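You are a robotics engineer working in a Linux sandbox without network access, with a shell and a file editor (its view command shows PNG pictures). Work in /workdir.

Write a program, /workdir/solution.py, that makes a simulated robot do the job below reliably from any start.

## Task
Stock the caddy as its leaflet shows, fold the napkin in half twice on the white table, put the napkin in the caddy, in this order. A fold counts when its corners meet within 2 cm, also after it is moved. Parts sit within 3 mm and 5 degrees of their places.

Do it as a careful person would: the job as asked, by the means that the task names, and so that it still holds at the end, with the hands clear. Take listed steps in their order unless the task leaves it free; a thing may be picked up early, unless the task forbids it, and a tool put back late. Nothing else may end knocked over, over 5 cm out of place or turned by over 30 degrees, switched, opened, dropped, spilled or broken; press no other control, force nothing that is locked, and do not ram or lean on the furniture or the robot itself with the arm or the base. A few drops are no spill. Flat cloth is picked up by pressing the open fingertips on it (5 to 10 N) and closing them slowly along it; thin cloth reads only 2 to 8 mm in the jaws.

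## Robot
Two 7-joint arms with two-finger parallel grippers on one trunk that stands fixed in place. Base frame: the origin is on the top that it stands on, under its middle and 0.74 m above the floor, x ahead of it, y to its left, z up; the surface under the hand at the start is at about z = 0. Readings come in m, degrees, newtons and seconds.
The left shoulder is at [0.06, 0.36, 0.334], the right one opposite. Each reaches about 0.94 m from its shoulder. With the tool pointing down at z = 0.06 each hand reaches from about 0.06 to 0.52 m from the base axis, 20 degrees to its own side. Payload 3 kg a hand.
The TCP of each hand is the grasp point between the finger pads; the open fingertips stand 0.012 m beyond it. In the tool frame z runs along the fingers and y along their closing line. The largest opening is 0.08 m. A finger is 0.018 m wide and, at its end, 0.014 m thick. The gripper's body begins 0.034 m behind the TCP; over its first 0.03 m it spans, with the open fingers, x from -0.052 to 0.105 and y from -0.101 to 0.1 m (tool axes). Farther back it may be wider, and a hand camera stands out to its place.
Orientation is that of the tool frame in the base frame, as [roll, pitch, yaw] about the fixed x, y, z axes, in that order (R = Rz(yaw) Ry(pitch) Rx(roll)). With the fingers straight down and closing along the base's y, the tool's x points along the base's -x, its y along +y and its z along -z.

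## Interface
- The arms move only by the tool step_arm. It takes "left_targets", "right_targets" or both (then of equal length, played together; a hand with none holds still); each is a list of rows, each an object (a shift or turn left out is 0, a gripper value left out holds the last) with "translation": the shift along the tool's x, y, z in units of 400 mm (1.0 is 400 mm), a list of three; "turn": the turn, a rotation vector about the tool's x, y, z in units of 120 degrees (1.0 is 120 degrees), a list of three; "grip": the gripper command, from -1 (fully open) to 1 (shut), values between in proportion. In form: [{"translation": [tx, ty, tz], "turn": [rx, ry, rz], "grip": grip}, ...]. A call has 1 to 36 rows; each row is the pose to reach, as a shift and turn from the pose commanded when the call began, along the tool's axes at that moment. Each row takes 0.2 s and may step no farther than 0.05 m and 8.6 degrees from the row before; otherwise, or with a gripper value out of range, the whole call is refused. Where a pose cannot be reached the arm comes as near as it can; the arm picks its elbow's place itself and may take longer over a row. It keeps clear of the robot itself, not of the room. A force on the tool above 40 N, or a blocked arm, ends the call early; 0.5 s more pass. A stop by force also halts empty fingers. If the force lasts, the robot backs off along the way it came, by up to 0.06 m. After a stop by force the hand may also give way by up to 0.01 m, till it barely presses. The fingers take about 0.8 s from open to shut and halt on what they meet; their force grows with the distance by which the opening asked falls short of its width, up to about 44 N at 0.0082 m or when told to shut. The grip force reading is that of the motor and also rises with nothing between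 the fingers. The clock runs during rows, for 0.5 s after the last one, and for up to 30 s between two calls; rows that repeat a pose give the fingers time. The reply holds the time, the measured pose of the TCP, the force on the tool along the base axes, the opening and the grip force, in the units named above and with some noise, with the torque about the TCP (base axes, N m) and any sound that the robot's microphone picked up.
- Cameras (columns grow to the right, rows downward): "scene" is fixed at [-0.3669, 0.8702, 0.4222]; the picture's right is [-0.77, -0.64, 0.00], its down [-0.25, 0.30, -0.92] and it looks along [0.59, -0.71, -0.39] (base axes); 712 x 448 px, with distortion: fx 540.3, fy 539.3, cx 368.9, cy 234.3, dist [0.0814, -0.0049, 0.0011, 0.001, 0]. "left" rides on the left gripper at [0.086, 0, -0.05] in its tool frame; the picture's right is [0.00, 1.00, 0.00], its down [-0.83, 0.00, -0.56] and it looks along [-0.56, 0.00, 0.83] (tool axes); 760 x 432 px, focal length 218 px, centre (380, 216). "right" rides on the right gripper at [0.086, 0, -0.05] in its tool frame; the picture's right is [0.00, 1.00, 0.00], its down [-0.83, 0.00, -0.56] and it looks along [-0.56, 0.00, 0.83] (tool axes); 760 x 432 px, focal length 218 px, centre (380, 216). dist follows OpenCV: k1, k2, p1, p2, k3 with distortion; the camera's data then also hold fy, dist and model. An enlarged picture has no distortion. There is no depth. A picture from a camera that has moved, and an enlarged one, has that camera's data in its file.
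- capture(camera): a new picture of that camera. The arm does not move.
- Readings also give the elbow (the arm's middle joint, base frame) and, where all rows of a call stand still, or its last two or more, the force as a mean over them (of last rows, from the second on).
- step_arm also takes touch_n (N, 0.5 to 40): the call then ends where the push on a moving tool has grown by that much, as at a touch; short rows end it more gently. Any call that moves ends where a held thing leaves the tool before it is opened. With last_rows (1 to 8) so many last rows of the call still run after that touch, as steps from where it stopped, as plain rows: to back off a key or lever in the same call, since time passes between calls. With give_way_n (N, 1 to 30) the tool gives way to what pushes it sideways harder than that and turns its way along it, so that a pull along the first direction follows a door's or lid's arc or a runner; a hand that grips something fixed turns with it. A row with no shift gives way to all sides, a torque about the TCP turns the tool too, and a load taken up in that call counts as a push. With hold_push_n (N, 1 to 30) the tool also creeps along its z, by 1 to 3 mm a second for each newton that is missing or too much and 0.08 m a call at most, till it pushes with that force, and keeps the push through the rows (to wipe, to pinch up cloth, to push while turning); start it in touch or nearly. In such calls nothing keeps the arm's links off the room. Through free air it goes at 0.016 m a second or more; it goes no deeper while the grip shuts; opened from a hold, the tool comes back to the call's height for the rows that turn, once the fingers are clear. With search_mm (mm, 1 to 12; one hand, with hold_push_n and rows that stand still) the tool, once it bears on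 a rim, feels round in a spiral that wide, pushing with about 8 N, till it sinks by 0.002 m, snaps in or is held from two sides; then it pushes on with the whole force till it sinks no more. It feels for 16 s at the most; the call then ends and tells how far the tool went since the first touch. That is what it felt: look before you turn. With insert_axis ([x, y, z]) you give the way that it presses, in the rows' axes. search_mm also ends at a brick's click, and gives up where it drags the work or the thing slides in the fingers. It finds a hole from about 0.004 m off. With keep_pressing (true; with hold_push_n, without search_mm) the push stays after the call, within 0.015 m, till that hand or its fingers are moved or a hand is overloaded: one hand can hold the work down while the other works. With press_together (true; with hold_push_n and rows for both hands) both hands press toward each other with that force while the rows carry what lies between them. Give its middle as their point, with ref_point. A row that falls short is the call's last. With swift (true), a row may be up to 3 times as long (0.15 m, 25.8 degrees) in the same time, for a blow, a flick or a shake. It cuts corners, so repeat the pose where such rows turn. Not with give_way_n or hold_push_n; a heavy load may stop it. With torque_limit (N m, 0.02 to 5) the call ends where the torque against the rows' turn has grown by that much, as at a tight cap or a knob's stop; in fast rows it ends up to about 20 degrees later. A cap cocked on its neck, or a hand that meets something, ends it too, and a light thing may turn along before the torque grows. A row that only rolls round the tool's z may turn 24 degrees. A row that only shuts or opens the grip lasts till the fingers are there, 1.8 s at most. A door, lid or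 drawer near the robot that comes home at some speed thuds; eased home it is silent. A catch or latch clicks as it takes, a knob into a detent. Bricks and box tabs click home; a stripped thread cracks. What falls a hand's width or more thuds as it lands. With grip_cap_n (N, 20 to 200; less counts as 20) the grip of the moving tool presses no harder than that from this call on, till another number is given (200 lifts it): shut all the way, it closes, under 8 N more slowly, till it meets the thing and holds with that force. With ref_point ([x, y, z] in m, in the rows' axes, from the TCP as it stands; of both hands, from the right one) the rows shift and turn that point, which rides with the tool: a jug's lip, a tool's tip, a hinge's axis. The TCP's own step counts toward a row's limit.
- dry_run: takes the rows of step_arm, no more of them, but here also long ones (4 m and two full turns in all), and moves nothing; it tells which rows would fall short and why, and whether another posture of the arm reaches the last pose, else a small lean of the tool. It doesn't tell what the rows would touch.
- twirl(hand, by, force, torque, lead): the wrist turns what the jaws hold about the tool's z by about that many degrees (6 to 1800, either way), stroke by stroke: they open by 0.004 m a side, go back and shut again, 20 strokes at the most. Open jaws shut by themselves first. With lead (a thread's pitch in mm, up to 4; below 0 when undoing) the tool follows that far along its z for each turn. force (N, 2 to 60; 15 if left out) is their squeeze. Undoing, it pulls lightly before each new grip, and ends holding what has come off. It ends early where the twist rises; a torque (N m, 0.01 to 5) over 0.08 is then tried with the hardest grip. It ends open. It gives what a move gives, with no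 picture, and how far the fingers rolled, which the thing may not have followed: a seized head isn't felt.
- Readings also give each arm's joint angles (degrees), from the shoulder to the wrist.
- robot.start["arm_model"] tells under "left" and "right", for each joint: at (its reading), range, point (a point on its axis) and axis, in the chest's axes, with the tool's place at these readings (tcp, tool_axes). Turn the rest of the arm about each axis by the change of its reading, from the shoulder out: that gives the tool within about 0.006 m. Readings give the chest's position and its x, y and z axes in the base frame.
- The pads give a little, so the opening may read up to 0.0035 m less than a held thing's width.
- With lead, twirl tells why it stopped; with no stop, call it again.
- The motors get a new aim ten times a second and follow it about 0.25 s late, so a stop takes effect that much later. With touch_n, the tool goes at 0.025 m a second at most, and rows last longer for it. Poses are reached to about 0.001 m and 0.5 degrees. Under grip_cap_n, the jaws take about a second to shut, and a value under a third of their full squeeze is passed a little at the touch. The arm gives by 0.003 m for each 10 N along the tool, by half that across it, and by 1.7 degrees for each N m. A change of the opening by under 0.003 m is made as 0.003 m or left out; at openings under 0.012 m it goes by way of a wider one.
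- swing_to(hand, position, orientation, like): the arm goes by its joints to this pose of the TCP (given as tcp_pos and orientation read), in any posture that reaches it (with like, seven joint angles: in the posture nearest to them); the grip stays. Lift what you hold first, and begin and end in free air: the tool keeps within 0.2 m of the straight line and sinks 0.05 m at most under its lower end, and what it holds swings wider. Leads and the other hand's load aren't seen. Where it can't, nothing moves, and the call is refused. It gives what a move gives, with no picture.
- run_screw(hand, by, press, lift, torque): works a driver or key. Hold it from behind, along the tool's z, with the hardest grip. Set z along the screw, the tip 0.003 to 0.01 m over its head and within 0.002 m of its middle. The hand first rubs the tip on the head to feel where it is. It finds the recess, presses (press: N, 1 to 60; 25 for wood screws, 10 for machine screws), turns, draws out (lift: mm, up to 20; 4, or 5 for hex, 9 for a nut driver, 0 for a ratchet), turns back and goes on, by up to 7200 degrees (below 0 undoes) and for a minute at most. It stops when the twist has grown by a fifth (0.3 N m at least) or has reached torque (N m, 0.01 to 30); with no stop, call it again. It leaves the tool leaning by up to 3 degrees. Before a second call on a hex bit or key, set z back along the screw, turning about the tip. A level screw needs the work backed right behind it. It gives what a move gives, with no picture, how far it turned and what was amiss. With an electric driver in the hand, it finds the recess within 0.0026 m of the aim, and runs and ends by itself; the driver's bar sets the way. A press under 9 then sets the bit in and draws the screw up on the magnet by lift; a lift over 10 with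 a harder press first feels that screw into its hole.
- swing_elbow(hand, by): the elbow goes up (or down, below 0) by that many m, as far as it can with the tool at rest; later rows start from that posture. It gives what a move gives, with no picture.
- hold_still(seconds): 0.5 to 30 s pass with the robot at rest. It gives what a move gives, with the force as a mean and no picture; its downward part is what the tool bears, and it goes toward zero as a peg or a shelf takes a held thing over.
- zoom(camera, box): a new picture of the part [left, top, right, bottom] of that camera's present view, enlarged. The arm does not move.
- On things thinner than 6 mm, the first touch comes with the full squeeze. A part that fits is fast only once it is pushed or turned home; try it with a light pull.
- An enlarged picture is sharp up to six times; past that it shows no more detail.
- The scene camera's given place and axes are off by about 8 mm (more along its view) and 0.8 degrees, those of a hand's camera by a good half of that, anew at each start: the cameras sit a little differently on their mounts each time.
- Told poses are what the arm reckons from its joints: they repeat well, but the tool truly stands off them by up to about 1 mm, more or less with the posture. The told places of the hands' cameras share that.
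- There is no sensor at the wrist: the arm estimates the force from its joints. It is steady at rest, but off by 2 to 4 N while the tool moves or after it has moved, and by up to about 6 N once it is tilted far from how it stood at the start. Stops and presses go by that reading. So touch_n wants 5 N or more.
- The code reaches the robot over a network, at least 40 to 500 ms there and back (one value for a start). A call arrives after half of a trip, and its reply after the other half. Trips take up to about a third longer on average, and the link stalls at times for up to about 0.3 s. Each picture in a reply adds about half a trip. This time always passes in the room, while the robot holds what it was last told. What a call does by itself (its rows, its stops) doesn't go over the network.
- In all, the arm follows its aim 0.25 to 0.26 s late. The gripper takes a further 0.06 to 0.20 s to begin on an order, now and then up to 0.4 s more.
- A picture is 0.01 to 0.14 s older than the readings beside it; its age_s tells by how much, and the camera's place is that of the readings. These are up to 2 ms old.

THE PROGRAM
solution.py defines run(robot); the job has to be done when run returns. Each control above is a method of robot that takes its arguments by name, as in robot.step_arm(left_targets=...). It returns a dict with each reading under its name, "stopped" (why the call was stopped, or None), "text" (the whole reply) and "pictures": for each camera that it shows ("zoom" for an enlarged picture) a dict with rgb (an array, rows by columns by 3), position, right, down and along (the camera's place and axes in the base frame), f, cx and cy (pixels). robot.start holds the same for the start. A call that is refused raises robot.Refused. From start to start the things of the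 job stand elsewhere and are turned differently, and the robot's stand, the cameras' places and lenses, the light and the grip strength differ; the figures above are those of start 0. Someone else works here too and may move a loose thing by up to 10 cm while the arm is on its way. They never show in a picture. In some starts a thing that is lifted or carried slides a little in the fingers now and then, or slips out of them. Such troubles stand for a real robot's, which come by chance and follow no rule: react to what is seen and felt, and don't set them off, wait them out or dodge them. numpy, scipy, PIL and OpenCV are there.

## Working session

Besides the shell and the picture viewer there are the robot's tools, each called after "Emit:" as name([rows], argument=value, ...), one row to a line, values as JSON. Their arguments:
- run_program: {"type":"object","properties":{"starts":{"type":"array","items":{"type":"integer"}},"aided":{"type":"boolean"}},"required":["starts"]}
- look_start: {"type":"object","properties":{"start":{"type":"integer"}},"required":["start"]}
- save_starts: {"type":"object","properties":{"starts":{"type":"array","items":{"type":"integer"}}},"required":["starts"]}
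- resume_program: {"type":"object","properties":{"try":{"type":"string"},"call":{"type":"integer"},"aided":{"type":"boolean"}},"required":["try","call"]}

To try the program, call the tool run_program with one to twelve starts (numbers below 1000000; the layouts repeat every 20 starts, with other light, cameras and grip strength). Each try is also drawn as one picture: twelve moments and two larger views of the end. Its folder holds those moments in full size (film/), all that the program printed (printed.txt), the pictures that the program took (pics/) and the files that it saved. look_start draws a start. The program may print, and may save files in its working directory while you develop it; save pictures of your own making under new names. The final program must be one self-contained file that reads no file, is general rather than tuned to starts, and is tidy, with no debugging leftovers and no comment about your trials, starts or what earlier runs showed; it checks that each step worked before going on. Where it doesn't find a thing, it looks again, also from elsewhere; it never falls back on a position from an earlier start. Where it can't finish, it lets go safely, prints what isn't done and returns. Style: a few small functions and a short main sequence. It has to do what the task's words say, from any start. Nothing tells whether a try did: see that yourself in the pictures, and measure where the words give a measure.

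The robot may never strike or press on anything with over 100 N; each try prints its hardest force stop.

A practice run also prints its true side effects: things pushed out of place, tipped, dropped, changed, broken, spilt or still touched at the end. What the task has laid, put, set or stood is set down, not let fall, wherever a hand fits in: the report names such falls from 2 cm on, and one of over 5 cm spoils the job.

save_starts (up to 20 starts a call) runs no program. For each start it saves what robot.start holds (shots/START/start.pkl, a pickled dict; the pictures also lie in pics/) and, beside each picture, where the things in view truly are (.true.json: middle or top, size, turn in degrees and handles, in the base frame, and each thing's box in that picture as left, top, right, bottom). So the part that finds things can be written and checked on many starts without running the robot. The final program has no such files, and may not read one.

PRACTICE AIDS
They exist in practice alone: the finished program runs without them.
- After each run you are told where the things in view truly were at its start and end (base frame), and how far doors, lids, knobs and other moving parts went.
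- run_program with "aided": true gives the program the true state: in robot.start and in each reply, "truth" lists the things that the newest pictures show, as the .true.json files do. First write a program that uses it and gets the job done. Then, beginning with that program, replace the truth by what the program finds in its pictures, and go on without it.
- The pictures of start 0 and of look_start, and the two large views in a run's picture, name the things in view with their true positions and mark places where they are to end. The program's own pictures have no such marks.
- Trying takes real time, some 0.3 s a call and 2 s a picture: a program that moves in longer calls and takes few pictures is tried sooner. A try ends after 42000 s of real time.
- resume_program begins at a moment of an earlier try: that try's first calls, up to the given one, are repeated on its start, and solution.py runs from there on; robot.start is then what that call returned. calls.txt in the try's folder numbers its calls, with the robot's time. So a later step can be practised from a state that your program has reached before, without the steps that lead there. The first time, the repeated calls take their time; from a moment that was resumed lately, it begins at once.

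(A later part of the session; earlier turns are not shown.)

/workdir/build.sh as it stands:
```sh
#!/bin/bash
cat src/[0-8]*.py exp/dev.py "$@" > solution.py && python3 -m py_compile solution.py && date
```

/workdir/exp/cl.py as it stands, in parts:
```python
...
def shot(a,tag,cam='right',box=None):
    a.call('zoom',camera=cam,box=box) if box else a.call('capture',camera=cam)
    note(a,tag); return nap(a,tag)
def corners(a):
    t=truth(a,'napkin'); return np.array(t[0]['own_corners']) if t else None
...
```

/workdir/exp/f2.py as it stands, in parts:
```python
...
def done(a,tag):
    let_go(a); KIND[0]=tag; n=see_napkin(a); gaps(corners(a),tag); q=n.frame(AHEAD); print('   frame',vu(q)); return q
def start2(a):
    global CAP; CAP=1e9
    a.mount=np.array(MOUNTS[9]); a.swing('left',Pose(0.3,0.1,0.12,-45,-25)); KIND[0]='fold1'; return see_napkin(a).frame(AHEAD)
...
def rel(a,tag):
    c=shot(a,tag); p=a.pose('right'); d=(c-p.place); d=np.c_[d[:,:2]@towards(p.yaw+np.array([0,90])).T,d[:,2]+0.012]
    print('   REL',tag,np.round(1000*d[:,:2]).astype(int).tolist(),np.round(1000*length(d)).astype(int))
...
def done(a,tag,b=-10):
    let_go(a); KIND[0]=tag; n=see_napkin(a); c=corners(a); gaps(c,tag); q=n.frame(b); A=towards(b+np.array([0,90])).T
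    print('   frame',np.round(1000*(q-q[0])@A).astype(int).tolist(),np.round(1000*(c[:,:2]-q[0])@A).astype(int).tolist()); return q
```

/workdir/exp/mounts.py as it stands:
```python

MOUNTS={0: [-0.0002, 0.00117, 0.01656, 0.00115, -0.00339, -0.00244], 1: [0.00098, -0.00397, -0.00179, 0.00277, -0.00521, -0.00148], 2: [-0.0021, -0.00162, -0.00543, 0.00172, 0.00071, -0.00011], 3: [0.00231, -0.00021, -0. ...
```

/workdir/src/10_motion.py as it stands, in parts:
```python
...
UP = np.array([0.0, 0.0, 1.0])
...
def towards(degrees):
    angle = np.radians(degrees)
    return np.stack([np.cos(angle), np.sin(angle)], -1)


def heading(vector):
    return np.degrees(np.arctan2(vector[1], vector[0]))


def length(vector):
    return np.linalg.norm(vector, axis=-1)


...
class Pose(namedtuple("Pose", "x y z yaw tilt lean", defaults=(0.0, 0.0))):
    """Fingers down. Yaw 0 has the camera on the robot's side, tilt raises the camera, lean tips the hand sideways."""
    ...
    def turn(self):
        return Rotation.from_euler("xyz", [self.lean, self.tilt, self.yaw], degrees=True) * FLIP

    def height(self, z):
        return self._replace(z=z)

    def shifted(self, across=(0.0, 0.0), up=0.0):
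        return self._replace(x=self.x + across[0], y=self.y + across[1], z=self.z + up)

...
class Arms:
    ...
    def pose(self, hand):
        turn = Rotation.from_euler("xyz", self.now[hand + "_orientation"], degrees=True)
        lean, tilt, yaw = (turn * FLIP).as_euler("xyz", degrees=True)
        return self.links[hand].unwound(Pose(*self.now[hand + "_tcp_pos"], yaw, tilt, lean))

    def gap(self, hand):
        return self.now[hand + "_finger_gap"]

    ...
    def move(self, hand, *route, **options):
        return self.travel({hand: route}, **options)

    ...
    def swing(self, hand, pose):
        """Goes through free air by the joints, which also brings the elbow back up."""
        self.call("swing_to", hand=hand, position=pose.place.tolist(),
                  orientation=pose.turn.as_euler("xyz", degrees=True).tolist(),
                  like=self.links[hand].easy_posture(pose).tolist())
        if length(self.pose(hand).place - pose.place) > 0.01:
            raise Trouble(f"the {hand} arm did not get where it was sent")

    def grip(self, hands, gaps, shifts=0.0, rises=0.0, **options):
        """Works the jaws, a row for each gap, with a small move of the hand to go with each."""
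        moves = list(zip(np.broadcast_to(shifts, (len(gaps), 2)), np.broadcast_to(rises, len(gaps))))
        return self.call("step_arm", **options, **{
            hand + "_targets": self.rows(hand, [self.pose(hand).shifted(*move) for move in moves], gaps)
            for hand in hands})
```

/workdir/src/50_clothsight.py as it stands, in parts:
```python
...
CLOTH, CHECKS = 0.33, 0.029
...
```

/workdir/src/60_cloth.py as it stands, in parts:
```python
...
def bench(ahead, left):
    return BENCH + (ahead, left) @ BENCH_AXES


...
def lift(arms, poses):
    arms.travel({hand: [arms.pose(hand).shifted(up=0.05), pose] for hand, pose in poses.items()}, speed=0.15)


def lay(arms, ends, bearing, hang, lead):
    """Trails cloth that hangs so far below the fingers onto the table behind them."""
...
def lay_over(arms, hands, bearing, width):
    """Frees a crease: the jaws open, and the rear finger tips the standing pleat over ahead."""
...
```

```bash
cd /workdir && cat exp/dev.py exp/cl.py exp/e18.py exp/f2.py exp/v.py rs.sh ev.sh
```

```text
import time, pickle
from itertools import combinations
np.set_printoptions(precision=4, suppress=True, linewidth=200)
LOG=[]
_call=Arms.call
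STD=('time_s','left_','right_','chest','left j','right j')
def _dbg(self,name,**kw):
    if self.now['time_s']>CAP: raise RuntimeError('cap')
    r=_call(self,name,**kw)
    LOG.append((name,kw,{k:v for k,v in self.now.items() if k not in('pictures','arm_model')}))
    if name in('step_arm','hold_still','swing_to','swing_elbow') and VERB:
        hs=[h for h in SIDE if h+'_targets' in kw or kw.get('hand')==h] or SIDE
        extra=' | '.join(l for l in r['text'].split('\n') if not l.startswith(STD))
        opt={k:v for k,v in kw.items() if 'targets' not in k and k not in('position','orientation','like','hand','insert_axis')}
        print(f"#{len(LOG)} t={r['time_s']}",*[f"{h[0]} {self.pose(h).place} {np.round(self.pose(h)[3:]).astype(int)} F{r[h+'_ft_force']} g{self.gap(h)}/{r[h+'_grasp_force']}" for h in hs],opt or '',extra[:170])
    return r
Arms.call=_dbg
VERB=False
CAP=200
def dump():
    pickle.dump(LOG,open('log.pkl','wb'))
def truth(arms,name):
    return [t for t in arms.now.get('truth',[]) if t['name']==name]
def run(robot):
    t=time.time()
    try: main(Arms(robot))
    except Exception as e:
        import traceback; print('EXC',repr(e),[(f.name,f.lineno) for f in traceback.extract_tb(e.__traceback__)])
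    finally:
        dump(); print('real',time.time()-t, time.strftime('%H:%M:%S')); print('.\n'*3+' '*2500)
KEYS= [(0.5487, -0.1106, 0.3148), (0.5551, -0.0698, 0.2702), (0.5526, -0.0891, 0.3403), (0.5119, -0.0772, 0.2455), (0.6273, -0.0347, 0.3399), (0.5533, -0.0859, 0.2898), (0.4854, -0.0008, 0.3099), (0.5508, -0.1007, 0.2924), (0.5492, -0.1087, 0.2578), (0.5919, -0.1164, 0.2392), (0.5491, -0.1075, 0.2732), (0.5564, -0.0925, 0.2858), (0.4851, -0.0014, 0.3195), (0.5563, -0.06, 0.2754), (0.567, -0.0413, 0.3465), (0.4853, -0.0061, 0.2427), (0.523, -0.022, 0.3162), (0.5816, -0.1031, 0.344), (0.5497, -0.1054, 0.3307), (0.55, -0.1029, 0.328)]
def which(a):
    d=np.linalg.norm(np.array(KEYS)-a.pose('left').place,axis=1)
    return int(d.argmin()) if d.min()<0.002 else None
META=[]
def note(a,kind,part=None):
    META.append((len(LOG),kind,part,a.now.get('truth'))); pickle.dump(META,open('meta.pkl','wb'))

def P(*v): return np.array(v,float)
def nap(a):
    t=truth(a,'napkin')
    if t:
        c=np.array(t[0]['own_corners'])
        print('   napkin',t[0]['own_corners'],t[0]['lies_open'],t[0]['top_z'])
        return c

def P(*v): return np.array(v,float)
def vu(p): return np.round(1000*(np.array(p)[...,:2]-BENCH)@BENCH_AXES.T).astype(int).tolist()
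def nap(a,tag=''):
    t=truth(a,'napkin')
    if t:
        c=np.array(t[0]['own_corners'])
        print('   T',tag,vu(c),'z',np.round(c[:,2]*1000).astype(int),'open',t[0]['lies_open'],'top',t[0]['top_z'])
        return c
def gaps(c,tag=''):
    if c is not None: print('   GAPS',tag,{f'{i}{j}':int(1000*length(c[i]-c[j])) for i,j in combinations(range(4),2) if length(c[i]-c[j])<0.12})
_look=look
KIND=['survey']
def look(a,*x):
    v=_look(a,*x); note(a,KIND[0])
    if KIND[0]!='survey': nap(a,KIND[0])
    return v
def shot(a,tag,cam='right',box=None):
    a.call('zoom',camera=cam,box=box) if box else a.call('capture',camera=cam)
    note(a,tag); return nap(a,tag)
def corners(a):
    t=truth(a,'napkin'); return np.array(t[0]['own_corners']) if t else None
def draglay(a,h,d,drop,run,z1=0.02):
    p=a.pose(h)
    return [p.height(drop+0.03).shifted(-0.02*d),p.height(drop+0.03).shifted((run-drop-0.05)*d),p.height(drop-0.02).shifted((run-drop+0.02)*d),p.height(0.035).shifted((run-0.025)*d),p.height(z1).shifted(run*d)]
def begin(a):
    s=which(a); a.mount=np.array(MOUNTS[s]); a.swing('left',ASIDE['left']); return s
def carry(a,q,w,rid):
    b=heading(q[1]-q[0]); spot=q[:2].mean(0)+(rid+w/2)*towards(b+90)
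    g=Pose(*spot,0,b); print('   ok',workable(a,'right',g))
    pinch(a,{'right':g},w); shot(a,'pinch3')
    hang=max(0.16-rid-w,0.08)
    lift(a,{'right':a.pose('right').height(hang+0.05)})
    lay(a,{'right':Pose(*bench(0.075,-0.07),SKIM+0.015,AHEAD)},AHEAD-90,hang,0.02)
    smooth_out(a,['right'],AHEAD-90,w)
def main(a):
    global CAP,GIVE_UP,W1,W2,INSET,OFF
    s=begin(a)
    GIVE_UP=a.now['time_s']+125; CAP=290
    W1=(0.05,0.08)[s//2%2]; INSET=0.014; W2=0.08; OFF=(0,0.025,0.045)[s%3]
    print('PARAM',W1,OFF)
    KIND[0]='spread'; q=spread(a); print('   FLAT',vu(corners(a)),vu(q))
    fold_first(a,q); let_go(a); KIND[0]='fold1'; n=see_napkin(a); gaps(corners(a),'1')
    q=shape(n,(0.13,0.2),(0.29,0.35),0.04)
    fold_second(a,q); let_go(a); KIND[0]='fold2'; n=see_napkin(a); gaps(corners(a),'2')
    q=shape(n,(0.12,0.21),(0.12,0.21),0.04)
    carry(a,q,*((0.05,0.02),(0.08,0.02),(0.065,0.012))[s//4]); let_go(a); KIND[0]='carry'; n=see_napkin(a); gaps(corners(a),'3')
    q=shape(n,(0.12,0.21),(0.12,0.21),0.04)
def fold2(a,q,off,w,push=8,b=0):
    bearing = heading(q[2:].sum(0) - q[:2].sum(0)) - 90
    pinch(a, {"right": Pose(*(q.mean(0) - off * towards(bearing)+b*towards(bearing+90)), 0, bearing)}, w,push)
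    shot(a,'pinch2')
    hang = (CLOTH - w) / 2 + 0.01+off/2
    lift(a, {"right": a.pose("right").height(hang + 0.05)})
    lay(a, {"right": Pose(*bench(0.075 - off, -0.12), 0.022, AHEAD)}, AHEAD - 90, hang, 0.04)
    shot(a,'laid2')
    lay_over(a, ["right"], AHEAD - 90, w)
def fold2both(a,q,w,inset=0.017):
    bearing = heading(q[2:].sum(0) - q[:2].sum(0)) - 90; way=towards(bearing)
    G={'right':Pose(*((q[0]+q[3])/2+inset*way),0,bearing,-8),'left':Pose(*((q[1]+q[2])/2-inset*way),0,bearing,30)}
    pinch(a,G,w); shot(a,'pinch2')
    hang = (CLOTH - w) / 2
    lift(a,{h:a.pose(h).height(hang+0.05) for h in G}); shot(a,'hang2')
    d=bench(0.075,-0.12)-q.mean(0)
    lay(a,{h:a.pose(h).shifted(d).height(0.022) for h in G},bearing-90,hang,0.04); shot(a,'laid2')
    lay_over(a,G,bearing-90,w)
def carry(a,q,d,off=0,push=8):
    b=heading(q[1]-q[0]); n=towards(b+90); w=d+0.015
    pinch(a,{'right':Pose(*(q[:2].mean(0)+(d-w/2)*n-off*towards(b)),0,b)},w,push,n); shot(a,'pinch3')
    hang=0.17-d+off/2
    lift(a,{'right':a.pose('right').height(hang+0.05)}); shot(a,'hang3','left')
    lay(a,{'right':Pose(*bench(0.075-off,-0.11),0.022,AHEAD)},AHEAD-90,hang,0.02); shot(a,'laid3')
    lay_over(a,['right'],AHEAD-90,0.05)
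def done(a,tag):
    let_go(a); KIND[0]=tag; n=see_napkin(a); gaps(corners(a),tag); q=n.frame(AHEAD); print('   frame',vu(q)); return q
def start2(a):
    global CAP; CAP=1e9
    a.mount=np.array(MOUNTS[9]); a.swing('left',Pose(0.3,0.1,0.12,-45,-25)); KIND[0]='fold1'; return see_napkin(a).frame(AHEAD)
def fold2seq(a,q,w,inset=0.022):
    bearing = heading(q[2:].sum(0) - q[:2].sum(0)) - 90; way=towards(bearing)
    R=Pose(*((q[1]+q[2])/2-inset*way),0,bearing+180); L=Pose(*((q[0]+q[3])/2+0.018*way),0.019,bearing+180,35)
    pinch(a,{'right':R},w); shot(a,'pinch2')
    a.swing('left',L.height(0.13).shifted(0.16*towards(bearing+90)))
    a.move('left',L.height(0.075).shifted(-0.02*way),gap=0.05); shot(a,'over','left')
    a.move('left',L,speed=0.08); a.grip(['left'],[0.04,0.03,0.02,0]); print('   L',a.gap('left'),a.now['left_ft_force']); shot(a,'pinch2b','left')
    hang = (CLOTH - w) / 2
    lift(a,{h:a.pose(h).height(hang+0.05) for h in SIDE}); shot(a,'hang2')
    d=bench(0.06,-0.06)-q.mean(0)
    lay(a,{h:a.pose(h).shifted(d).height(0.024) for h in SIDE},bearing-90,hang,0.04); shot(a,'laid2','left')
    lay_over(a,SIDE,bearing-90,w)
    a.travel({h:[a.pose(h).shifted(up=0.05)] for h in SIDE}); a.move('left',a.pose('left').shifted(0.2*towards(bearing+90)))
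def drag(a,q,d,z):
    b=heading(q[1]-q[0]); n=towards(b+90); w=d+0.015
    pinch(a,{'right':Pose(*(q[:2].mean(0)+(d-w/2)*n),0,b)},w,8,n); nap(a)
    p=a.pose('right'); a.move('right',p.shifted(-0.01*n).height(z),p.shifted(-0.07*n).height(z),speed=0.06); shot(a,'drag')
    a.move('right',p.shifted(-0.13*n).height(0.024),speed=0.06)
    lay_over(a,['right'],b-90,0.05)
def fence(a,spot,bearing,run):
    g=Pose(*(spot-(run+0.009)*towards(bearing)),0,bearing)
    a.swing('right',g.height(0.1)); a.move('right',g.height(0.045),gap=0.013); a.move('right',g.height(0.017))
    s=np.r_[np.zeros(4),np.linspace(0,run,10),run,run,run-0.005]
    r=a.grip(['right'],[0.013]*len(s),np.outer(s,towards(bearing)),hold_push_n=5); print('   fence',vu(a.pose('right').spot),a.pose('right').z,r['stopped']); shot(a,'fence')
def fold2seq(a,q,w,inset=0.022):
    bearing = heading(q[2:].sum(0) - q[:2].sum(0)) - 90; way=towards(bearing)
    L=Pose(*((q[1]+q[2])/2-inset*way),0,bearing,30)
    a.swing('right',Pose(0.45,-0.33,0.2,bearing))
    pinch(a,{'left':L},w); c=shot(a,'pinch2','left')
    R=Pose(*(c[:,:2].mean(0)),0.0175,bearing,-6); R=R.shifted(((L.spot-R.spot)@way-0.125)*way); print(vu(R.spot))
    a.move('right',R.height(0.06).shifted(-0.03*way-0.1*towards(bearing+90)),R.height(0.05).shifted(-0.03*way),R.shifted(-0.02*way,0.008),gap=0.065)
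    a.move('right',R,speed=0.08); a.grip(['right'],[0.055,0.045,0.035,0.025,0.015,0]); print('   R',a.gap('right'),a.now['right_ft_force']); shot(a,'pinch2b')
    hang = (CLOTH - w) / 2+0.015
    lift(a,{h:a.pose(h).height(hang+0.05) for h in SIDE}); shot(a,'hang2')
    d=bench(0.06,-0.08)-q.mean(0)
    lay(a,{h:a.pose(h).shifted(d).height(0.024) for h in SIDE},bearing-90,hang,0.04); shot(a,'laid2')
    lay_over(a,SIDE,bearing-90,w)
    a.travel({h:[a.pose(h).shifted(up=0.05)] for h in SIDE}); a.move('left',a.pose('left').shifted(0.2*towards(bearing+90),0.04))
def rel(a,tag):
    c=shot(a,tag); p=a.pose('right'); d=(c-p.place); d=np.c_[d[:,:2]@towards(p.yaw+np.array([0,90])).T,d[:,2]+0.012]
    print('   REL',tag,np.round(1000*d[:,:2]).astype(int).tolist(),np.round(1000*length(d)).astype(int))
def fold2(a,q,off,w,push=8,b=0,run=0.06):
    bearing = heading(q[2:].sum(0) - q[:2].sum(0)) - 90
    pinch(a, {"right": Pose(*(q.mean(0) - off * towards(bearing)+b*towards(bearing+90)), 0, bearing)}, w,push)
    rel(a,'pinch2')
    hang = (CLOTH - w) / 2 + 0.01; way=towards(-100); end=Pose(0.40,-0.11,0.022,-10)
    lift(a, {"right": a.pose("right").height(hang + 0.05)})
    lay(a, {"right": end.shifted(-run*way,0.012)}, -100, hang-0.012, 0.04); rel(a,'laid2')
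    a.move('right',end,speed=0.08); rel(a,'dragged')
    lay_over(a, ["right"], -100, w)
def drag(a,q,d,z,tilt):
    b=heading(q[1]-q[0]); n=towards(b+90); w=d+0.015
    pinch(a,{'right':Pose(*(q[:2].mean(0)+(d-w/2)*n),0,b,tilt)},w,8,n); rel(a,'pinch3')
    p=a.pose('right'); a.move('right',p.shifted(-0.03*n).height(z),p.shifted(-0.07*n).height(z),p.shifted(-0.13*n).height(0.024),speed=0.06); rel(a,'drag')
    lay_over(a,['right'],b-90,0.02)
def done(a,tag,b=-10):
    let_go(a); KIND[0]=tag; n=see_napkin(a); c=corners(a); gaps(c,tag); q=n.frame(b); A=towards(b+np.array([0,90])).T
    print('   frame',np.round(1000*(q-q[0])@A).astype(int).tolist(),np.round(1000*(c[:,:2]-q[0])@A).astype(int).tolist()); return q
def main(a):
    q=start2(a); a.swing('left',Pose(0.42,0.42,0.3,0)); fold2(a,q,0.0,0.08,8,0.005); q=done(a,'fold2'); drag(a,q,0.035,0.06,20); done(a,'carry')
#!/bin/bash
date; for d in runs/$1*; do echo $d; grep -E -v "^[. ]*$|^   T " $d/printed.txt | cut -c1-250; done; rm -f view/m.jpg; python3 -c "
from show import *
show(sorted(glob.glob('runs/$1*')),${2:-0.62})"
#!/bin/bash
for d in runs/$1*; do echo -n "== ${d#*start} "; grep -E -v "^[. ]*$|^   T |real|${NO:-XXXX}" $d/printed.txt | sed -E "s/ +/ /g; s/[{}']//g; s/ pinch //; s/left/L/; s/right/R/; s/, /,/g; s/True/T/g; s/False/F/g; s/\(run,[0-9]+\),//; s/TROUBLE the/!/; s/ fingers did not catch the cloth/ miss/; s/ hand cannot pinch the napkin where it lies/ reach/; s/; the commanded.*//" | cut -c1-200 | tr '\n' ';' | cut -c1-${X:-700}; echo; done
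```

```bash
cd /workdir && cat src/30_parts.py src/35_partsight.py src/40_stock.py
```

```text
# ---------------------------------------------------------------- the caddy and its parts

CADDY_SIZE, CADDY_TOP = np.array([0.304, 0.24]), 0.022
TRAY_SIZE, TRAY_MIDDLE, TRAY_FLOOR = np.array([0.228, 0.228]), np.array([-0.029, 0.0]), 0.006
HOLES = np.array([(0.12, 0.0864), (0.12, 0.0288), (0.12, -0.0288), (0.12, -0.0864)])

# A mark is what a thing is known by: level circles at a height above its foot, and the shade at their centre.
Mark = namedtuple("Mark", "height radii shade")
HOLE_MARKS = [Mark(0.016, (radius, radius + 0.0016), None) for radius in (0.0182, 0.0182, 0.0202, 0.0232)]
WHITE, GREY, BLACK = (0, 0, -0.4), (0.22, 0.5, -1.6), (0.15, 0.15, -2.2)
RED, AMBER, YELLOW = (1.08, 0.7, -1.8), (0.61, 1.45, -1.8), (0.29, 1.6, -0.9)

# In the leaflet's order. The seat is the height of the foot once the part is in its place.
Part = namedtuple("Part", "name radius height grip_height grip_width hole seat mark")
PARTS = [
    Part("salt shaker", 0.0175, 0.068, 0.046, 0.035, 0, TRAY_FLOOR, Mark(0.068, (0.0115, 0.0132), WHITE)),
    Part("pepper shaker", 0.0175, 0.068, 0.046, 0.035, 1, TRAY_FLOOR, Mark(0.068, (0.0115, 0.0132), GREY)),
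    Part("sauce bottle", 0.0195, 0.115, 0.106, 0.017, 2, TRAY_FLOOR, Mark(0.115, (0.007, 0.0085), RED)),
    Part("honey pot", 0.0225, 0.05, 0.048, 0.045, 3, TRAY_FLOOR, Mark(0.05, (0.0185, 0.0227), AMBER)),
    Part("honey pot lid", 0.0225, 0.029, 0.028, 0.016, 3, 0.05, Mark(0.01, (0.0227,), YELLOW)),
    Part("salt cap", 0.017, 0.015, 0.016, 0.034, 0, 0.064, Mark(0.0135, (0.017,), WHITE)),
    Part("pepper cap", 0.017, 0.015, 0.016, 0.034, 1, 0.064, Mark(0.0135, (0.017,), WHITE)),
    Part("sauce cap", 0.012, 0.018, 0.016, 0.024, 2, 0.106, Mark(0.018, (0.0115,), BLACK)),
]


class Caddy(namedtuple("Caddy", "x y angle")):
    """Its own first axis points from the tray to the row of holes."""

    @property
    def axes(self):
        return towards(np.array([self.angle, self.angle + 90]))

    @property
    def corners(self):
        return self.spot(np.array([(1, 1), (1, -1), (-1, -1), (-1, 1)]) * CADDY_SIZE / 2)

    def spot(self, own=(0.0, 0.0)):
        return self[:2] + np.asarray(own) @ self.axes

    def beyond(self, spots, size=CADDY_SIZE, middle=(0.0, 0.0)):
        return (np.abs((spots - self.spot(middle)) @ self.axes.T) - size / 2).max(-1)

    def seat(self, part):
        return at(self.spot(HOLES[part.hole]), part.seat)

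    def uppermost(self, hole, placed):
        """The mark and the foot of whatever shows on top at a hole."""
        stack = [(part.mark, self.seat(part)) for part in placed if part.hole == hole]
        return stack[-1] if stack else (HOLE_MARKS[hole], at(self.spot(HOLES[hole]), TRAY_FLOOR))


def ring_scores(chart, radii):
    """For each cell, how much of the circles round it shows as an edge; 1 is all of them."""
    slopes = np.gradient(chart.logs, axis=0) + 1j * np.gradient(chart.logs, axis=1)
    edges = (slopes ** 2).sum(-1)
    edges /= cv2.dilate(np.abs(edges), disc(2)) + 4e-4
    reach = int(max(radii) / chart.step) + 3
    around = np.arange(-reach, reach + 1)[:, None] + 1j * np.arange(-reach, reach + 1)
    weights = sum(np.exp(-(np.abs(around) - radius / chart.step) ** 2 / 0.8) for radius in radii)
    kernel = weights / weights.sum() * np.exp(2j * np.angle(around))
    return cv2.filter2D(edges.real, -1, kernel.real) + cv2.filter2D(edges.imag, -1, kernel.imag)


def pinpoint(view, mark, foot, reach):
    """The exact foot of a thing that stands within reach of the given one, and how clearly it shows."""
    chart = Chart(view, foot[:2], reach + max(mark.radii) + 0.003, foot[2] + mark.height, 0.0004)
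    scores = ring_scores(chart, mark.radii) * (length(chart.grid - foot[:2]) < reach)
    peak = chart.grid[np.unravel_index(scores.argmax(), scores.shape)]
    weights = np.maximum(scores - 0.8 * scores.max(), 1e-9) * (length(chart.grid - peak) < 0.001)
    return at(np.average(chart.grid.reshape(-1, 2), 0, weights.ravel()), foot[2]), scores.max()


def search(views, mark, foot, reach, taken):
    """The rough foot of a thing that at least two views agree on, away from the spots already taken."""
    layers = []
    for view in views:
        chart = Chart(view, foot[:2], reach + 0.03, foot[2] + mark.height)
        likeness = np.exp(-length((cv2.blur(chart.shades, (7, 7)) - mark.shade) / (0.3, 0.6, 1.2)) ** 2)
        layers.append(cv2.dilate(ring_scores(chart, mark.radii) * likeness, disc(8)))
    scores = cv2.blur(np.sort(layers, 0)[-3:-1].mean(0), (7, 7)) * (length(chart.grid - foot[:2]) < reach)
    for other in taken:
        scores[length(chart.grid - other[:2]) < 0.026] = 0
    print('     search %.2f'%scores.max(),end='') #DEBUG
    best = chart.grid[np.unravel_index(scores.argmax(), scores.shape)]
    print('/%.2f'%scores[length(chart.grid-best)>0.026].max(),end='') #DEBUG
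    return at(best, foot[2]) if scores.max() > 0.15 else None


def rough_caddy(view):
    """The wooden rectangle of the right size, turned so that its holes lie on the side away from the robot."""
    chart = Chart(view, view.place[:2], 0.45, CADDY_TOP, 0.0015)
    wood = closed(opened((chart.shades[..., :2] > (0.15, 0.3)).all(-1), 2), 3)
    patches, count = ndimage.label(opened(ndimage.binary_fill_holes(wood), 18))
    for patch in range(1, count + 1):
        middle, size, angle = cv2.minAreaRect(np.float32(chart.outline(patches == patch)))
        if np.abs(sorted(size, reverse=True) - CADDY_SIZE).max() < 0.03:
            holes = cv2.dilate(ring_scores(chart, (0.0185, 0.0205, 0.0235)), disc(8))
            ways = [Caddy(*middle, wrapped(angle + 90 * (size[0] < size[1]) + turn)) for turn in (0, 180)]
            return max(ways, key=lambda caddy: chart.read(holes, caddy.spot(HOLES)).sum())
    return None


def align(views, marks, feet, mount):
    """Finds how the camera sits on its mount and where the things stand, so that all views agree."""
    heights = feet[:, 2] + [mark.height for mark in marks]
    for reach in (0.015, 0.004):
        found = [[pinpoint(view, mark, foot, reach) for mark, foot in zip(marks, feet)] for view in views]
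        pixels = [view.pixels(np.c_[[foot[:2] for foot, _ in row], heights]) for view, row in zip(views, found)]
        weights = np.clip(np.array([[score for _, score in row] for row in found]) / 0.2 - 1, 0.01, 1)[..., None]

        def misses(guess):
            spots = guess[6:].reshape(-1, 2)
            for view in views:
                view.remount(guess[:6])
            seen = np.array([view.spots(row, heights) for view, row in zip(views, pixels)])
            row_length = length(spots[0] - spots[3]) - length(HOLES[0] - HOLES[3])
            return np.r_[(weights * (seen - spots)).ravel(), row_length, 0.05 * guess[:6]]

        guess = least_squares(misses, np.r_[mount, feet[:, :2].ravel()], loss="soft_l1", f_scale=0.0003).x
        misses(guess)
        mount, feet = guess[:6], np.c_[guess[6:].reshape(-1, 2), feet[:, 2]]
    return mount, feet


def find_caddy(arms):
    for y in (-0.42, -0.2, -0.5):
        arms.move("right", Pose(0.46, y, 0.3, 0, 30))
        caddy = rough_caddy(View(arms.call("capture", camera="right")["pictures"]["right"], arms.mount))
        if caddy:
            return caddy
    raise Trouble("the caddy is not in sight")


def survey(arms, placed, loose):
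    """Turns the wrist above the caddy and gives the caddy's pose and the feet of the loose parts."""
    caddy = find_caddy(arms)
    spot, views = caddy.spot((0.015, 0)), []
    for height, reach, turns in ((0.21, 0.19, (120, 30, -60, -150)), (0.26, 0.3, (-110, -20, 70, 150))):
        for turn in turns:
            arms.move("right", Pose(*spot, height, arms.links["right"].middle_yaw(spot) + turn))
            views.append(look(arms, caddy.spot(), reach, CADDY_TOP))
        marks, feet = map(list, zip(*(caddy.uppermost(hole, placed) for hole in range(4))))
        for part in loose:
            foot = search(views, part.mark, at(caddy.spot(), TRAY_FLOOR), reach + 0.03, feet)
            if foot is None and part == PARTS[len(placed)]:
                foot = search(views, part.mark, caddy.seat(part), 0.012, [])
            if foot is None:
                break
            marks.append(part.mark)
            feet.append(foot if caddy.beyond(foot[:2]) < 0 else at(foot, 0))
        else:
            arms.mount, feet = align(views, marks, np.array(feet), arms.mount)
            caddy = Caddy(*feet[:4, :2].mean(0), heading(feet[0] - feet[3]) - 90)
            return Caddy(*caddy.spot(-HOLES.mean(0)), caddy.angle), dict(zip(loose, feet[4:]))
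    raise Trouble(f"the {part.name} is nowhere to be seen standing")


# ---------------------------------------------------------------- stocking

OVER_PARTS = 0.16


def hand_points(gap):
    """Points that fill the fingers, the gripper's body, its camera and the wrist, in the tool's axes."""
    boxes = [((-0.009, 0.009), (gap / 2, gap / 2 + 0.014), (-0.01, 0.012)),
             ((-0.01, 0.01), (gap / 2, gap / 2 + 0.03), (-0.034, -0.015)),
             ((-0.03, 0.03), (0, 0.101), (-0.1, -0.034)),
             ((-0.055, -0.03), (0, 0.016), (-0.08, -0.045)),
             ((0.075, 0.11), (0, 0.016), (-0.08, -0.045)),
             ((0.03, 0.11), (0, 0.016), (-0.1, -0.07)),
             ((-0.05, 0.05), (0, 0.05), (-0.28, -0.27))]
    half = np.array([point for box in boxes
                     for point in product(*(np.linspace(*span, int(np.ptp(span) / 0.012) + 2) for span in box))])
    return np.vstack([half, half * (1, -1, 1)])


def clearance(pose, hand, caddy, standing):
    """The hand's room from the caddy and the parts. On the outer side it has to keep close over the caddy."""
    points = pose.place + pose.turn.apply(hand)
    spots, heights = points[:, :2], points[:, 2]
    frame = np.max([caddy.beyond(spots), -caddy.beyond(spots, TRAY_SIZE, TRAY_MIDDLE), heights - CADDY_TOP], 0)
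    room = [frame.min(), spots[:, 1].min() - caddy.corners[:, 1].min() + 0.045]
    for part, foot in standing.items():
        away, over = length(spots - foot[:2]), heights - foot[2]
        room += [np.maximum(away - part.radius, over - 0.65 * part.height).min(),
                 np.maximum(away - max(part.mark.radii) - 0.002, over - part.height).min()]
    return min(room)


def carrying_route(part, pick, put, standing):
    """From the grasp to above the place, no higher than it takes to pass over what stands near the way."""
    way = np.linspace(pick.spot, put.spot, 20)
    level = max(pick.z + 0.06, put.z + 0.045)
    for other, foot in standing.items():
        near = length(way - foot[:2]).min() < other.radius + part.radius + 0.015
        level = max(level, foot[2] + other.height + (part.grip_height + 0.015 if near else 0.005))
    bend = pick.shifted(0.15 * (put.spot - pick.spot)) if pick.tilt else pick
    return [pick.shifted(up=0.025), bend.height(level), put.height(max(level, put.z + 0.075))]


def plan_transfer(links, part, source, caddy, standing):
    """The roomiest and most upright way of holding the hand in which the arm can make the whole transfer."""
    hand = hand_points(part.grip_width + 0.014)
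    options = []
    for tilt in (0, 5, 15, 25, 32):
        ends = [{yaw: links.unwound(Pose(*foot, yaw, tilt).shifted(up=part.grip_height)) for yaw in range(0, 360, 5)}
                for foot in (source, caddy.seat(part))]
        rooms = [{yaw: clearance(pose, hand, caddy, standing) for yaw, pose in end.items()} for end in ends]
        for yaw, spin in product(ends[0], range(-150, 181, 30)):
            pick, put = ends[0][yaw], ends[1][(yaw + spin) % 360]
            room = min(rooms[0][yaw], rooms[1][(yaw + spin) % 360], 0.01)
            strain = sum(abs(pose.yaw - heading(pose.spot - links.shoulder)) for pose in (pick, put))
            if room > 0:
                options.append((tilt + abs(spin) + strain / 20 - 3000 * room, pick, put))
    hopeless = set()
    for _, pick, put in sorted(options):
        if pick not in hopeless:
            route = [pick, *carrying_route(part, pick, put, standing), put]
            if links.follows(links.easy_posture(put), between([route[::-1]])[0], 2.5):
                return pick, put
            hopeless.add(pick)
    raise Trouble(f"there is no safe way to move the {part.name}")


def sighted(arms, mark, foot):
    """How far off its expected place a thing under the hand stands."""
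    found, score = pinpoint(look(arms, foot[:2], 0.045, foot[2] + mark.height), mark, foot, 0.025)
    print('     sighted',np.round(1000*(found-foot)[:2],1),'%.2f'%score) #DEBUG
    if score < 0.2 or length(found - foot) > 0.005:
        raise Trouble("something is not where it should stand")
    return (found - foot)[:2]


def holds(arms, part):
    return abs(arms.gap("right") - part.grip_width + 0.001) < 0.004


def take(arms, part, foot, pick, route):
    halfway = route[-1].shifted((pick.spot - route[-1].spot) / 2)
    arms.move("right", arms.pose("right").height(OVER_PARTS), halfway.height(OVER_PARTS), route[1],
              gap=part.grip_width + 0.014)
    pick = pick.shifted(sighted(arms, part.mark, foot))
    arms.settle("right", pick.height(foot[2] + part.height + 0.022))
    if arms.move("right", pick, speed=0.025, touch_n=8)["stopped"] and arms.pose("right").z > pick.z + 0.003:
        raise Trouble(f"the fingers met something beside the {part.name}")
    arms.settle("right", pick)
    arms.grip(["right"], [0])
    if not holds(arms, part):
        raise Trouble(f"the {part.name} is not between the fingers")
    arms.move("right", *route[:2], route[2])


def lower_into_place(arms, part, put):
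    """Lowers the part by touch. Where it meets a rim, it is lifted off and tried close by."""
    depth = (CADDY_TOP if part.seat == TRAY_FLOOR else TRAY_FLOOR + PARTS[part.hole].height) - part.seat
    ways = towards(put.yaw + np.array([0, 180, 90, 270, 45, 225, 135, 315]))
    for offset in [(0, 0), *(0.002 * ways[:4]), *(0.004 * ways)]:
        over = put.shifted(offset, depth + 0.01)
        arms.settle("right", arms.pose("right").height(over.z), over, speed=0.1)
        arms.move("right", put.shifted(offset, -0.005), speed=0.015, touch_n=6)
        print('     lowered',np.round(1000*np.array(offset),1),round(1000*(arms.pose('right').z-put.z),1)) #DEBUG
        if not holds(arms, part):
            raise Trouble(f"the {part.name} slipped out")
        if arms.pose("right").z < put.z + 0.55 * depth:
            return
    raise Trouble(f"the {part.name} does not go into its place")


def place(arms, part, caddy, placed, put):
    if not holds(arms, part):
        raise Trouble(f"the {part.name} slipped out")
    offset = sighted(arms, *caddy.uppermost(part.hole, placed))
    lower_into_place(arms, part, put.shifted(offset))
    if part.name.endswith("cap"):
        reply = arms.grip(["right"], [0] * 8, hold_push_n=28, insert_axis=put.turn.inv().apply(-UP).tolist())
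        if "snap" not in reply["text"] and arms.pose("right").z > put.z + 0.0005:
            raise Trouble(f"the {part.name} did not click")
    arms.grip(["right"], [part.grip_width + 0.012])
    arms.move("right", arms.pose("right").shifted(up=0.07))
    sighted(arms, part.mark, caddy.seat(part) + at(offset, 0))


def stock_caddy(arms):
    caddy, feet = survey(arms, [], PARTS)
    for count, part in enumerate(PARTS):
        placed, waiting = PARTS[:count], PARTS[count + 1:]
        in_hand = False
        for tries_left in range(3, -1, -1):
            print(part.name,arms.now['time_s']) #DEBUG
            try:
                if in_hand:
                    put = put.shifted(caddy.seat(part)[:2] - put.spot)
                    arms.move("right", put.height(arms.pose("right").z))
                else:
                    twin = min((other for other in feet if other.mark == part.mark and other not in placed),
                               key=lambda other: length(feet[other] - caddy.seat(part)))
                    feet[part], feet[twin] = feet[twin], feet[part]
                    standing = {other: feet[other] for other in waiting}
                    standing |= {other: caddy.seat(other) for other in placed if other.hole != part.hole}
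                    pick, put = plan_transfer(arms.links["right"], part, feet[part], caddy, standing)
                    take(arms, part, feet[part], pick, carrying_route(part, pick, put, standing))
                place(arms, part, caddy, placed, put)
                break
            except Trouble as trouble:
                print('TROUBLE',trouble) #DEBUG
                if not tries_left:
                    raise
                in_hand = holds(arms, part)
                arms.move("right", arms.pose("right").height(0.2))
                caddy, feet = survey(arms, placed, waiting if in_hand else [part, *waiting])
    return caddy
```

```bash
cd /workdir && cat show.py; ./rs.sh 026 0.9
```

```text
from sq import *
def show(ds,sc=0.7):
  ims=[]
  for d in ds:
    for k,p,f,tr in metas(d):
        if k in('fold2','carry','nudge'):
            c=Chart(View(loadpic(f),np.array(MOUNTS[9])),(0.4,-0.12),0.17,0.004,0.00091); im=np.ascontiguousarray(c.rgb.astype(np.uint8))
            for i,q in enumerate([t for t in tr if t['name']=='napkin'][0]['own_corners']): cv2.circle(im,px(c,q),3,(0,0,255),-1)
        elif k=='fold1': continue
        else: im=cv2.resize(loadpic(f)['rgb'][0:376,192:568],(376,376),interpolation=cv2.INTER_CUBIC)
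        cv2.putText(im,d[5:8]+' '+k,(3,20),0,0.7,(0,255,0),2); ims.append(im)
  sheet(ims,5,scale=sc)
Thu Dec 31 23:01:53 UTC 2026
runs/026_start9
   pinch ('left', [119, -32], 40, 0.0051) 142 
[-6, -33]
   R 0.002 [-1.2, 0.6, 1.4]
   GAPS fold2 {'01': 76, '02': 87, '03': 25, '12': 15, '13': 57, '23': 65}
   frame [[-19, -109], [142, -115], [170, 53], [-8, 70]]
real 418.91959381103516 22:23:41
```

View /workdir/view/m.jpg

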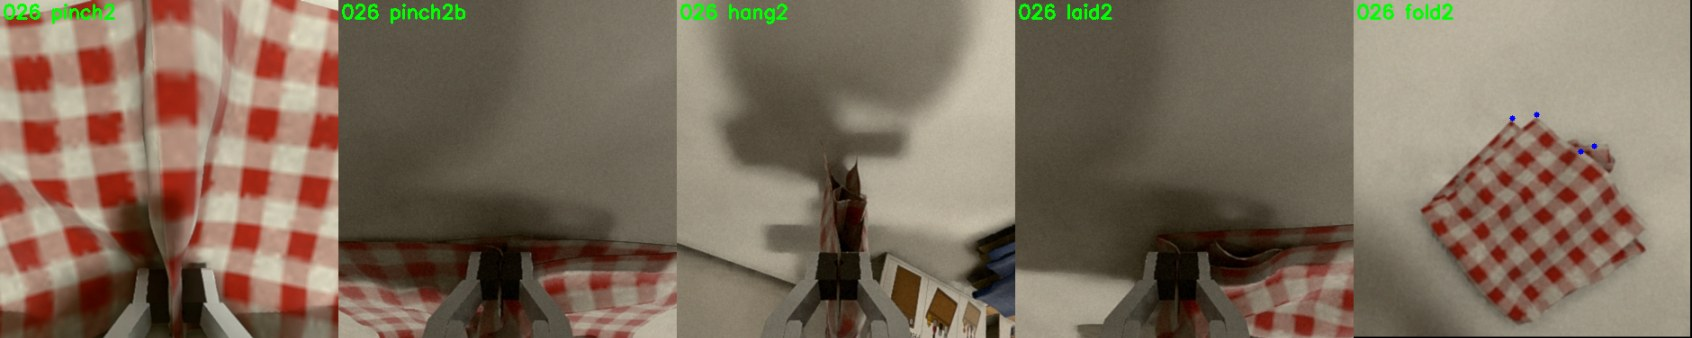

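```bash
cd /workdir && cat > exp/v.py <<'EOF'
def main(a):
    q=start2(a); a.swing('left',Pose(0.42,0.42,0.3,0))
    bearing = heading(q[2:].sum(0) - q[:2].sum(0)) - 90; way=towards(bearing); u=towards(bearing+90)
    spot=(q[0]+q[3])/2+0.028*way-0.05*u
    print('radial',length(spot-a.links['right'].shoulder))
    a.swing('right',Pose(*spot,0.1,bearing,10)); a.move('right',Pose(*spot,0.04,bearing,10),gap=0.014)
    c0=shot(a,'s')
    for push,n,tilt in ((8,11,5),(16,11,5),(26,11,5),(4,11,5),(8,3,5),(8,11,25),(18,11,25),(18,3,5)):
        g=Pose(*spot,0.019,bearing,tilt)
        a.move('right',a.pose('right').height(0.03),g.height(0.03),g)
        s=np.r_[np.zeros(7),np.linspace(0,0.019,n+1)[1:],0.019]
        r=a.grip(['right'],[0.014]*len(s),np.outer(s,-u),hold_push_n=push,insert_axis=g.turn.inv().apply(-UP).tolist())
        c=shot(a,'s'); print('  S',push,n,tilt,'hand',round(1000*(a.pose('right').spot-spot)@u,1),a.pose('right').z,r['right_ft_force'],np.round(1000*(c-c0)[:,:2]@u),r['stopped'] or ''); c0=c
EOF
./build.sh exp/mounts.py exp/cl.py exp/f2.py exp/v.py
```

```text
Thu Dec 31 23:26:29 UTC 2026
```

Emit:
resume_program(try="021_start9", call=53, aided=true)

```text
start 9: the program ran to its end; ended at 148 s after 17 calls; force stops 1, the hardest at 69 N; side effects: tc napkin is still touched; picture: runs/028_start9/film.png
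truly, at the start (base frame, m): white salt shaker middle [0.402, -0.447, 0.04], turned 90.0 degrees; black pepper shaker middle [0.402, -0.52, 0.04], turned 90.0 degrees; hot sauce bottle middle [0.402, -0.593, 0.064], turned -90.0 degrees; honey pot middle [0.328, -0.56, 0.031], turned 90.0 degrees; honey pot lid middle [0.328, -0.48, 0.021], turned 90.0 degrees; steel shaker cap middle [0.254, -0.447, 0.014], turned 90.0 degrees; steel shaker cap middle [0.254, -0.52, 0.014], turned 90.0 degrees; napkin middle [0.411, -0.239, 0.024], its own corners [[0.364, -0.354, 0.004], [0.411, -0.261, 0.001], [0.502, -0.132, 0.001], [0.342, -0.228, 0.006]], 22% lying open; white table top [0.365, -0.085, 0.0], turned -90.0 degrees; caddy top [0.328, -0.52, 0.006], turned -90.0 degrees; wooden table caddy middle [0.357, -0.52, 0.011], turned -90.0 degrees; leaflet middle [0.626, 0.28, 0.133], turned -89.0 degrees
truly, at the end (base frame, m): white salt shaker middle [0.402, -0.447, 0.04], turned 90.0 degrees; black pepper shaker middle [0.402, -0.52, 0.04], turned 90.0 degrees; hot sauce bottle middle [0.402, -0.593, 0.064], turned -90.0 degrees; honey pot middle [0.328, -0.56, 0.031], turned 90.0 degrees; honey pot lid middle [0.328, -0.48, 0.021], turned 90.0 degrees; steel shaker cap middle [0.254, -0.447, 0.014], turned 90.0 degrees; steel shaker cap middle [0.254, -0.52, 0.014], turned 90.0 degrees; black sauce cap middle [0.254, -0.593, 0.015], turned 90.0 degrees; napkin middle [0.474, -0.156, 0.002], its own corners [[0.54, -0.333, 0.001], [0.536, -0.319, 0.001], [0.299, -0.09, 0.001], [0.304, -0.099, 0.001]], 52% lying open; white table top [0.365, -0.085, 0.0], turned -90.0 degrees; caddy top [0.328, -0.52, 0.006], turned -90.0 degrees; blue shorts middle [0.334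, 0.352, 0.04], its own corners (two of the hem, then the upper outer ends) [[0.391, 0.168, 0.034], [0.407, 0.186, 0.042], [0.487, 0.3, 0.033], [0.487, 0.289, 0.042]], the middle of its top edge [0.495, 0.48, 0.048], 33% lying open; folded beige shorts middle [0.346, 0.325, 0.024], turned -89.0 degrees; folded grey shorts middle [0.338, 0.322, 0.008], turned -91.0 degrees; wooden table caddy middle [0.357, -0.52, 0.011], turned -90.0 degrees; leaflet middle [0.626, 0.28, 0.133], turned -89.0 degrees
```

```bash
cd /workdir && ./rs.sh 028 0.7; grep "   T " runs/028*/printed.txt | head -3
```

```text
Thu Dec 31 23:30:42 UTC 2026
runs/028_start9
radial 0.41014167889654396
  S 8 11 5 hand -18.4 0.0147 [-2.7, 2.2, 7.6] [-18. -17. -17. -17.] 
  S 16 11 5 hand -18.6 0.0145 [-4.9, 2.6, 17.4] [-17. -16. -17. -18.] 
  S 26 11 5 hand -18.7 0.0146 [-6.0, 5.5, 28.3] [-17. -18. -19. -19.] 
EXC Trouble('a move ended early: stopped in row 3 (right hand): the force on the tool passed its limit at 69 N (the readings are from after the stop); the commanded pose is now the measured one') [('run', 941), ('main', 1087), ('move', 190), ('travel
real 165.1969895362854 23:29:58
   T fold1 [[-24, -201], [-16, -189], [-20, 141], [-23, 131]] z [1 1 1 1] open 0.52 top 0.013
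   T s [[-24, -201], [-16, -189], [-20, 141], [-23, 131]] z [1 1 1 1] open 0.52 top 0.013
   T s [[-19, -219], [-12, -206], [-26, 123], [-28, 114]] z [1 1 1 1] open 0.52 top 0.013
```

```bash
cd /workdir
for d in runs/013* runs/021* runs/022* runs/024* runs/026* runs/027*; do if grep -q "T pinch2" $d/printed.txt; then echo $d; grep -E -B3 -A5 "T pinch2" $d/printed.txt | grep -E "T |pinch|REL" | cut -c1-140; fi; done
```

```text
runs/021_start9
   pinch ('right', [59, -32], 40, 0.0026) 127 
   T pinch2 [[-22, -166], [-15, -158], [-14, 115], [-15, 96]] z [2 1 1 3] open 0.41 top 0.034
   T laid2 [[-6, 4], [12, 12], [2, 34], [-1, 11]] z [1 1 1 6] open 0.24 top 0.041
   T fold2 [[-5, 3], [12, 11], [2, 29], [-1, 5]] z [1 2 1 4] open 0.27 top 0.027
runs/022_start9
   T fold1 [[-24, -201], [-16, -189], [-20, 141], [-23, 131]] z [1 1 1 1] open 0.52 top 0.013
   pinch ('right', [24, -32], 40, 0.0026) 133 
   T pinch2 [[-36, -159], [-23, -157], [-24, 125], [-37, 82]] z [1 1 1 1] open 0.42 top 0.027
   T hang2 [[-53, -48], [-20, -46], [-37, -46], [-12, -2]] z [76 59 26 60] open 0.09 top 0.213
   T laid2 [[-40, -19], [-10, 2], [-26, 35], [-38, -15]] z [1 1 1 1] open 0.25 top 0.045
   T fold2 [[-40, -18], [-10, 2], [-26, 35], [-41, -14]] z [1 1 1 1] open 0.28 top 0.037
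runs/024_start9
   T fold1 [[-24, -201], [-16, -189], [-20, 141], [-23, 131]] z [1 1 1 1] open 0.52 top 0.013
   pinch ('right', [119, -32], 220, 0.0035) 140 
   T pinch2 [[-2, -178], [1, -173], [3, 123], [-1, 111]] z [2 1 1 2] open 0.42 top 0.028
runs/026_start9
   T fold1 [[-24, -201], [-16, -189], [-20, 141], [-23, 131]] z [1 1 1 1] open 0.52 top 0.013
   pinch ('left', [119, -32], 40, 0.0051) 142 
   T pinch2 [[7, -188], [9, -180], [7, 125], [2, 113]] z [2 1 1 3] open 0.42 top 0.036
   T pinch2b [[-13, -168], [9, -180], [-1, 118], [-7, 96]] z [1 1 1 3] open 0.41 top 0.039
   T hang2 [[-14, -57], [45, -54], [53, -54], [-2, -18]] z [42  5  4 53] open 0.09 top 0.208
   T laid2 [[-21, 23], [50, 55], [52, 65], [-8, 45]] z [1 1 8 1] open 0.24 top 0.048
   T fold2 [[-21, 24], [50, 55], [54, 69], [-7, 45]] z [1 1 1 1] open 0.27 top 0.029
runs/027_start9
   T fold1 [[-24, -201], [-16, -189], [-20, 141], [-23, 131]] z [1 1 1 1] open 0.52 top 0.013
   pinch ('right', [58, -27], 40, 0.0026) 142 
   T pinch2 [[-20, -164], [-13, -157], [-19, 123], [-22, 98]] z [2 1 1 2] open 0.42 top 0.036
   REL pinch2 [[-79, -135], [-72, -128], [-76, 151], [-79, 126]] [157 147 169 149]
   T laid2 [[118, 181], [123, 175], [115, 166], [133, 182]] z [ 1  6  1 13] open 0.22 top 0.053
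   REL laid2 [[-78, 118], [-70, 118], [-69, 106], [-69, 131]] [143 138 128 148]
   T dragged [[78, 150], [86, 142], [114, 171], [89, 147]] z [1 1 1 3] open 0.26 top 0.042
   REL dragged [[-79, 128], [-69, 129], [-73, 169], [-70, 135]] [151 146 184 152]
```

```bash
cd /workdir && cat > exp/v.py <<'EOF'
def main(a):
    q=start2(a); a.swing('left',Pose(0.42,0.42,0.3,0)); c0=corners(a)
    bearing = heading(q[2:].sum(0) - q[:2].sum(0)) - 90; way=towards(bearing); u=towards(bearing+90)
    g=Pose(*(q.mean(0)-0.015*way),0.019,bearing); w=0.08
    a.swing('right',g.height(0.1)); a.move('right',g.height(0.045),gap=w); a.move('right',g)
    first=5
    for g0,g1 in ((0.08,0.06),(0.06,0.04),(0.04,0.02),(0.02,0)):
        gaps=[g0]*first+list(np.linspace(g0,g1,7)[1:]); first=1
        r=a.grip(['right'],gaps,hold_push_n=20,keep_pressing=True)
        c=shot(a,'s'); print('  S',a.gap('right'),a.pose('right').z,r['right_ft_force'],np.round(1000*(c-c0)[:,:2]@u),np.round(1000*(c-c0)[:,:2]@way),r['stopped'] or '')
        if r['stopped'] and 'left the tool' not in r['stopped']: return
    hang = (CLOTH - w) / 2 + 0.01
    lift(a, {"right": a.pose("right").height(hang + 0.07)}); rel(a,'hang2')
    end=Pose(*bench(0.06,-0.12),0.022,bearing)
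    lay(a, {"right": end.shifted(0.04*u,0.012)}, bearing-90, hang-0.012, 0.04); rel(a,'laid2')
    a.move('right',end,speed=0.08); rel(a,'dragged')
    lay_over(a, ["right"], bearing-90, w); done(a,'fold2',bearing)
EOF
./build.sh exp/mounts.py exp/cl.py exp/f2.py exp/v.py
```

```text
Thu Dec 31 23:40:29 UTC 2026
```

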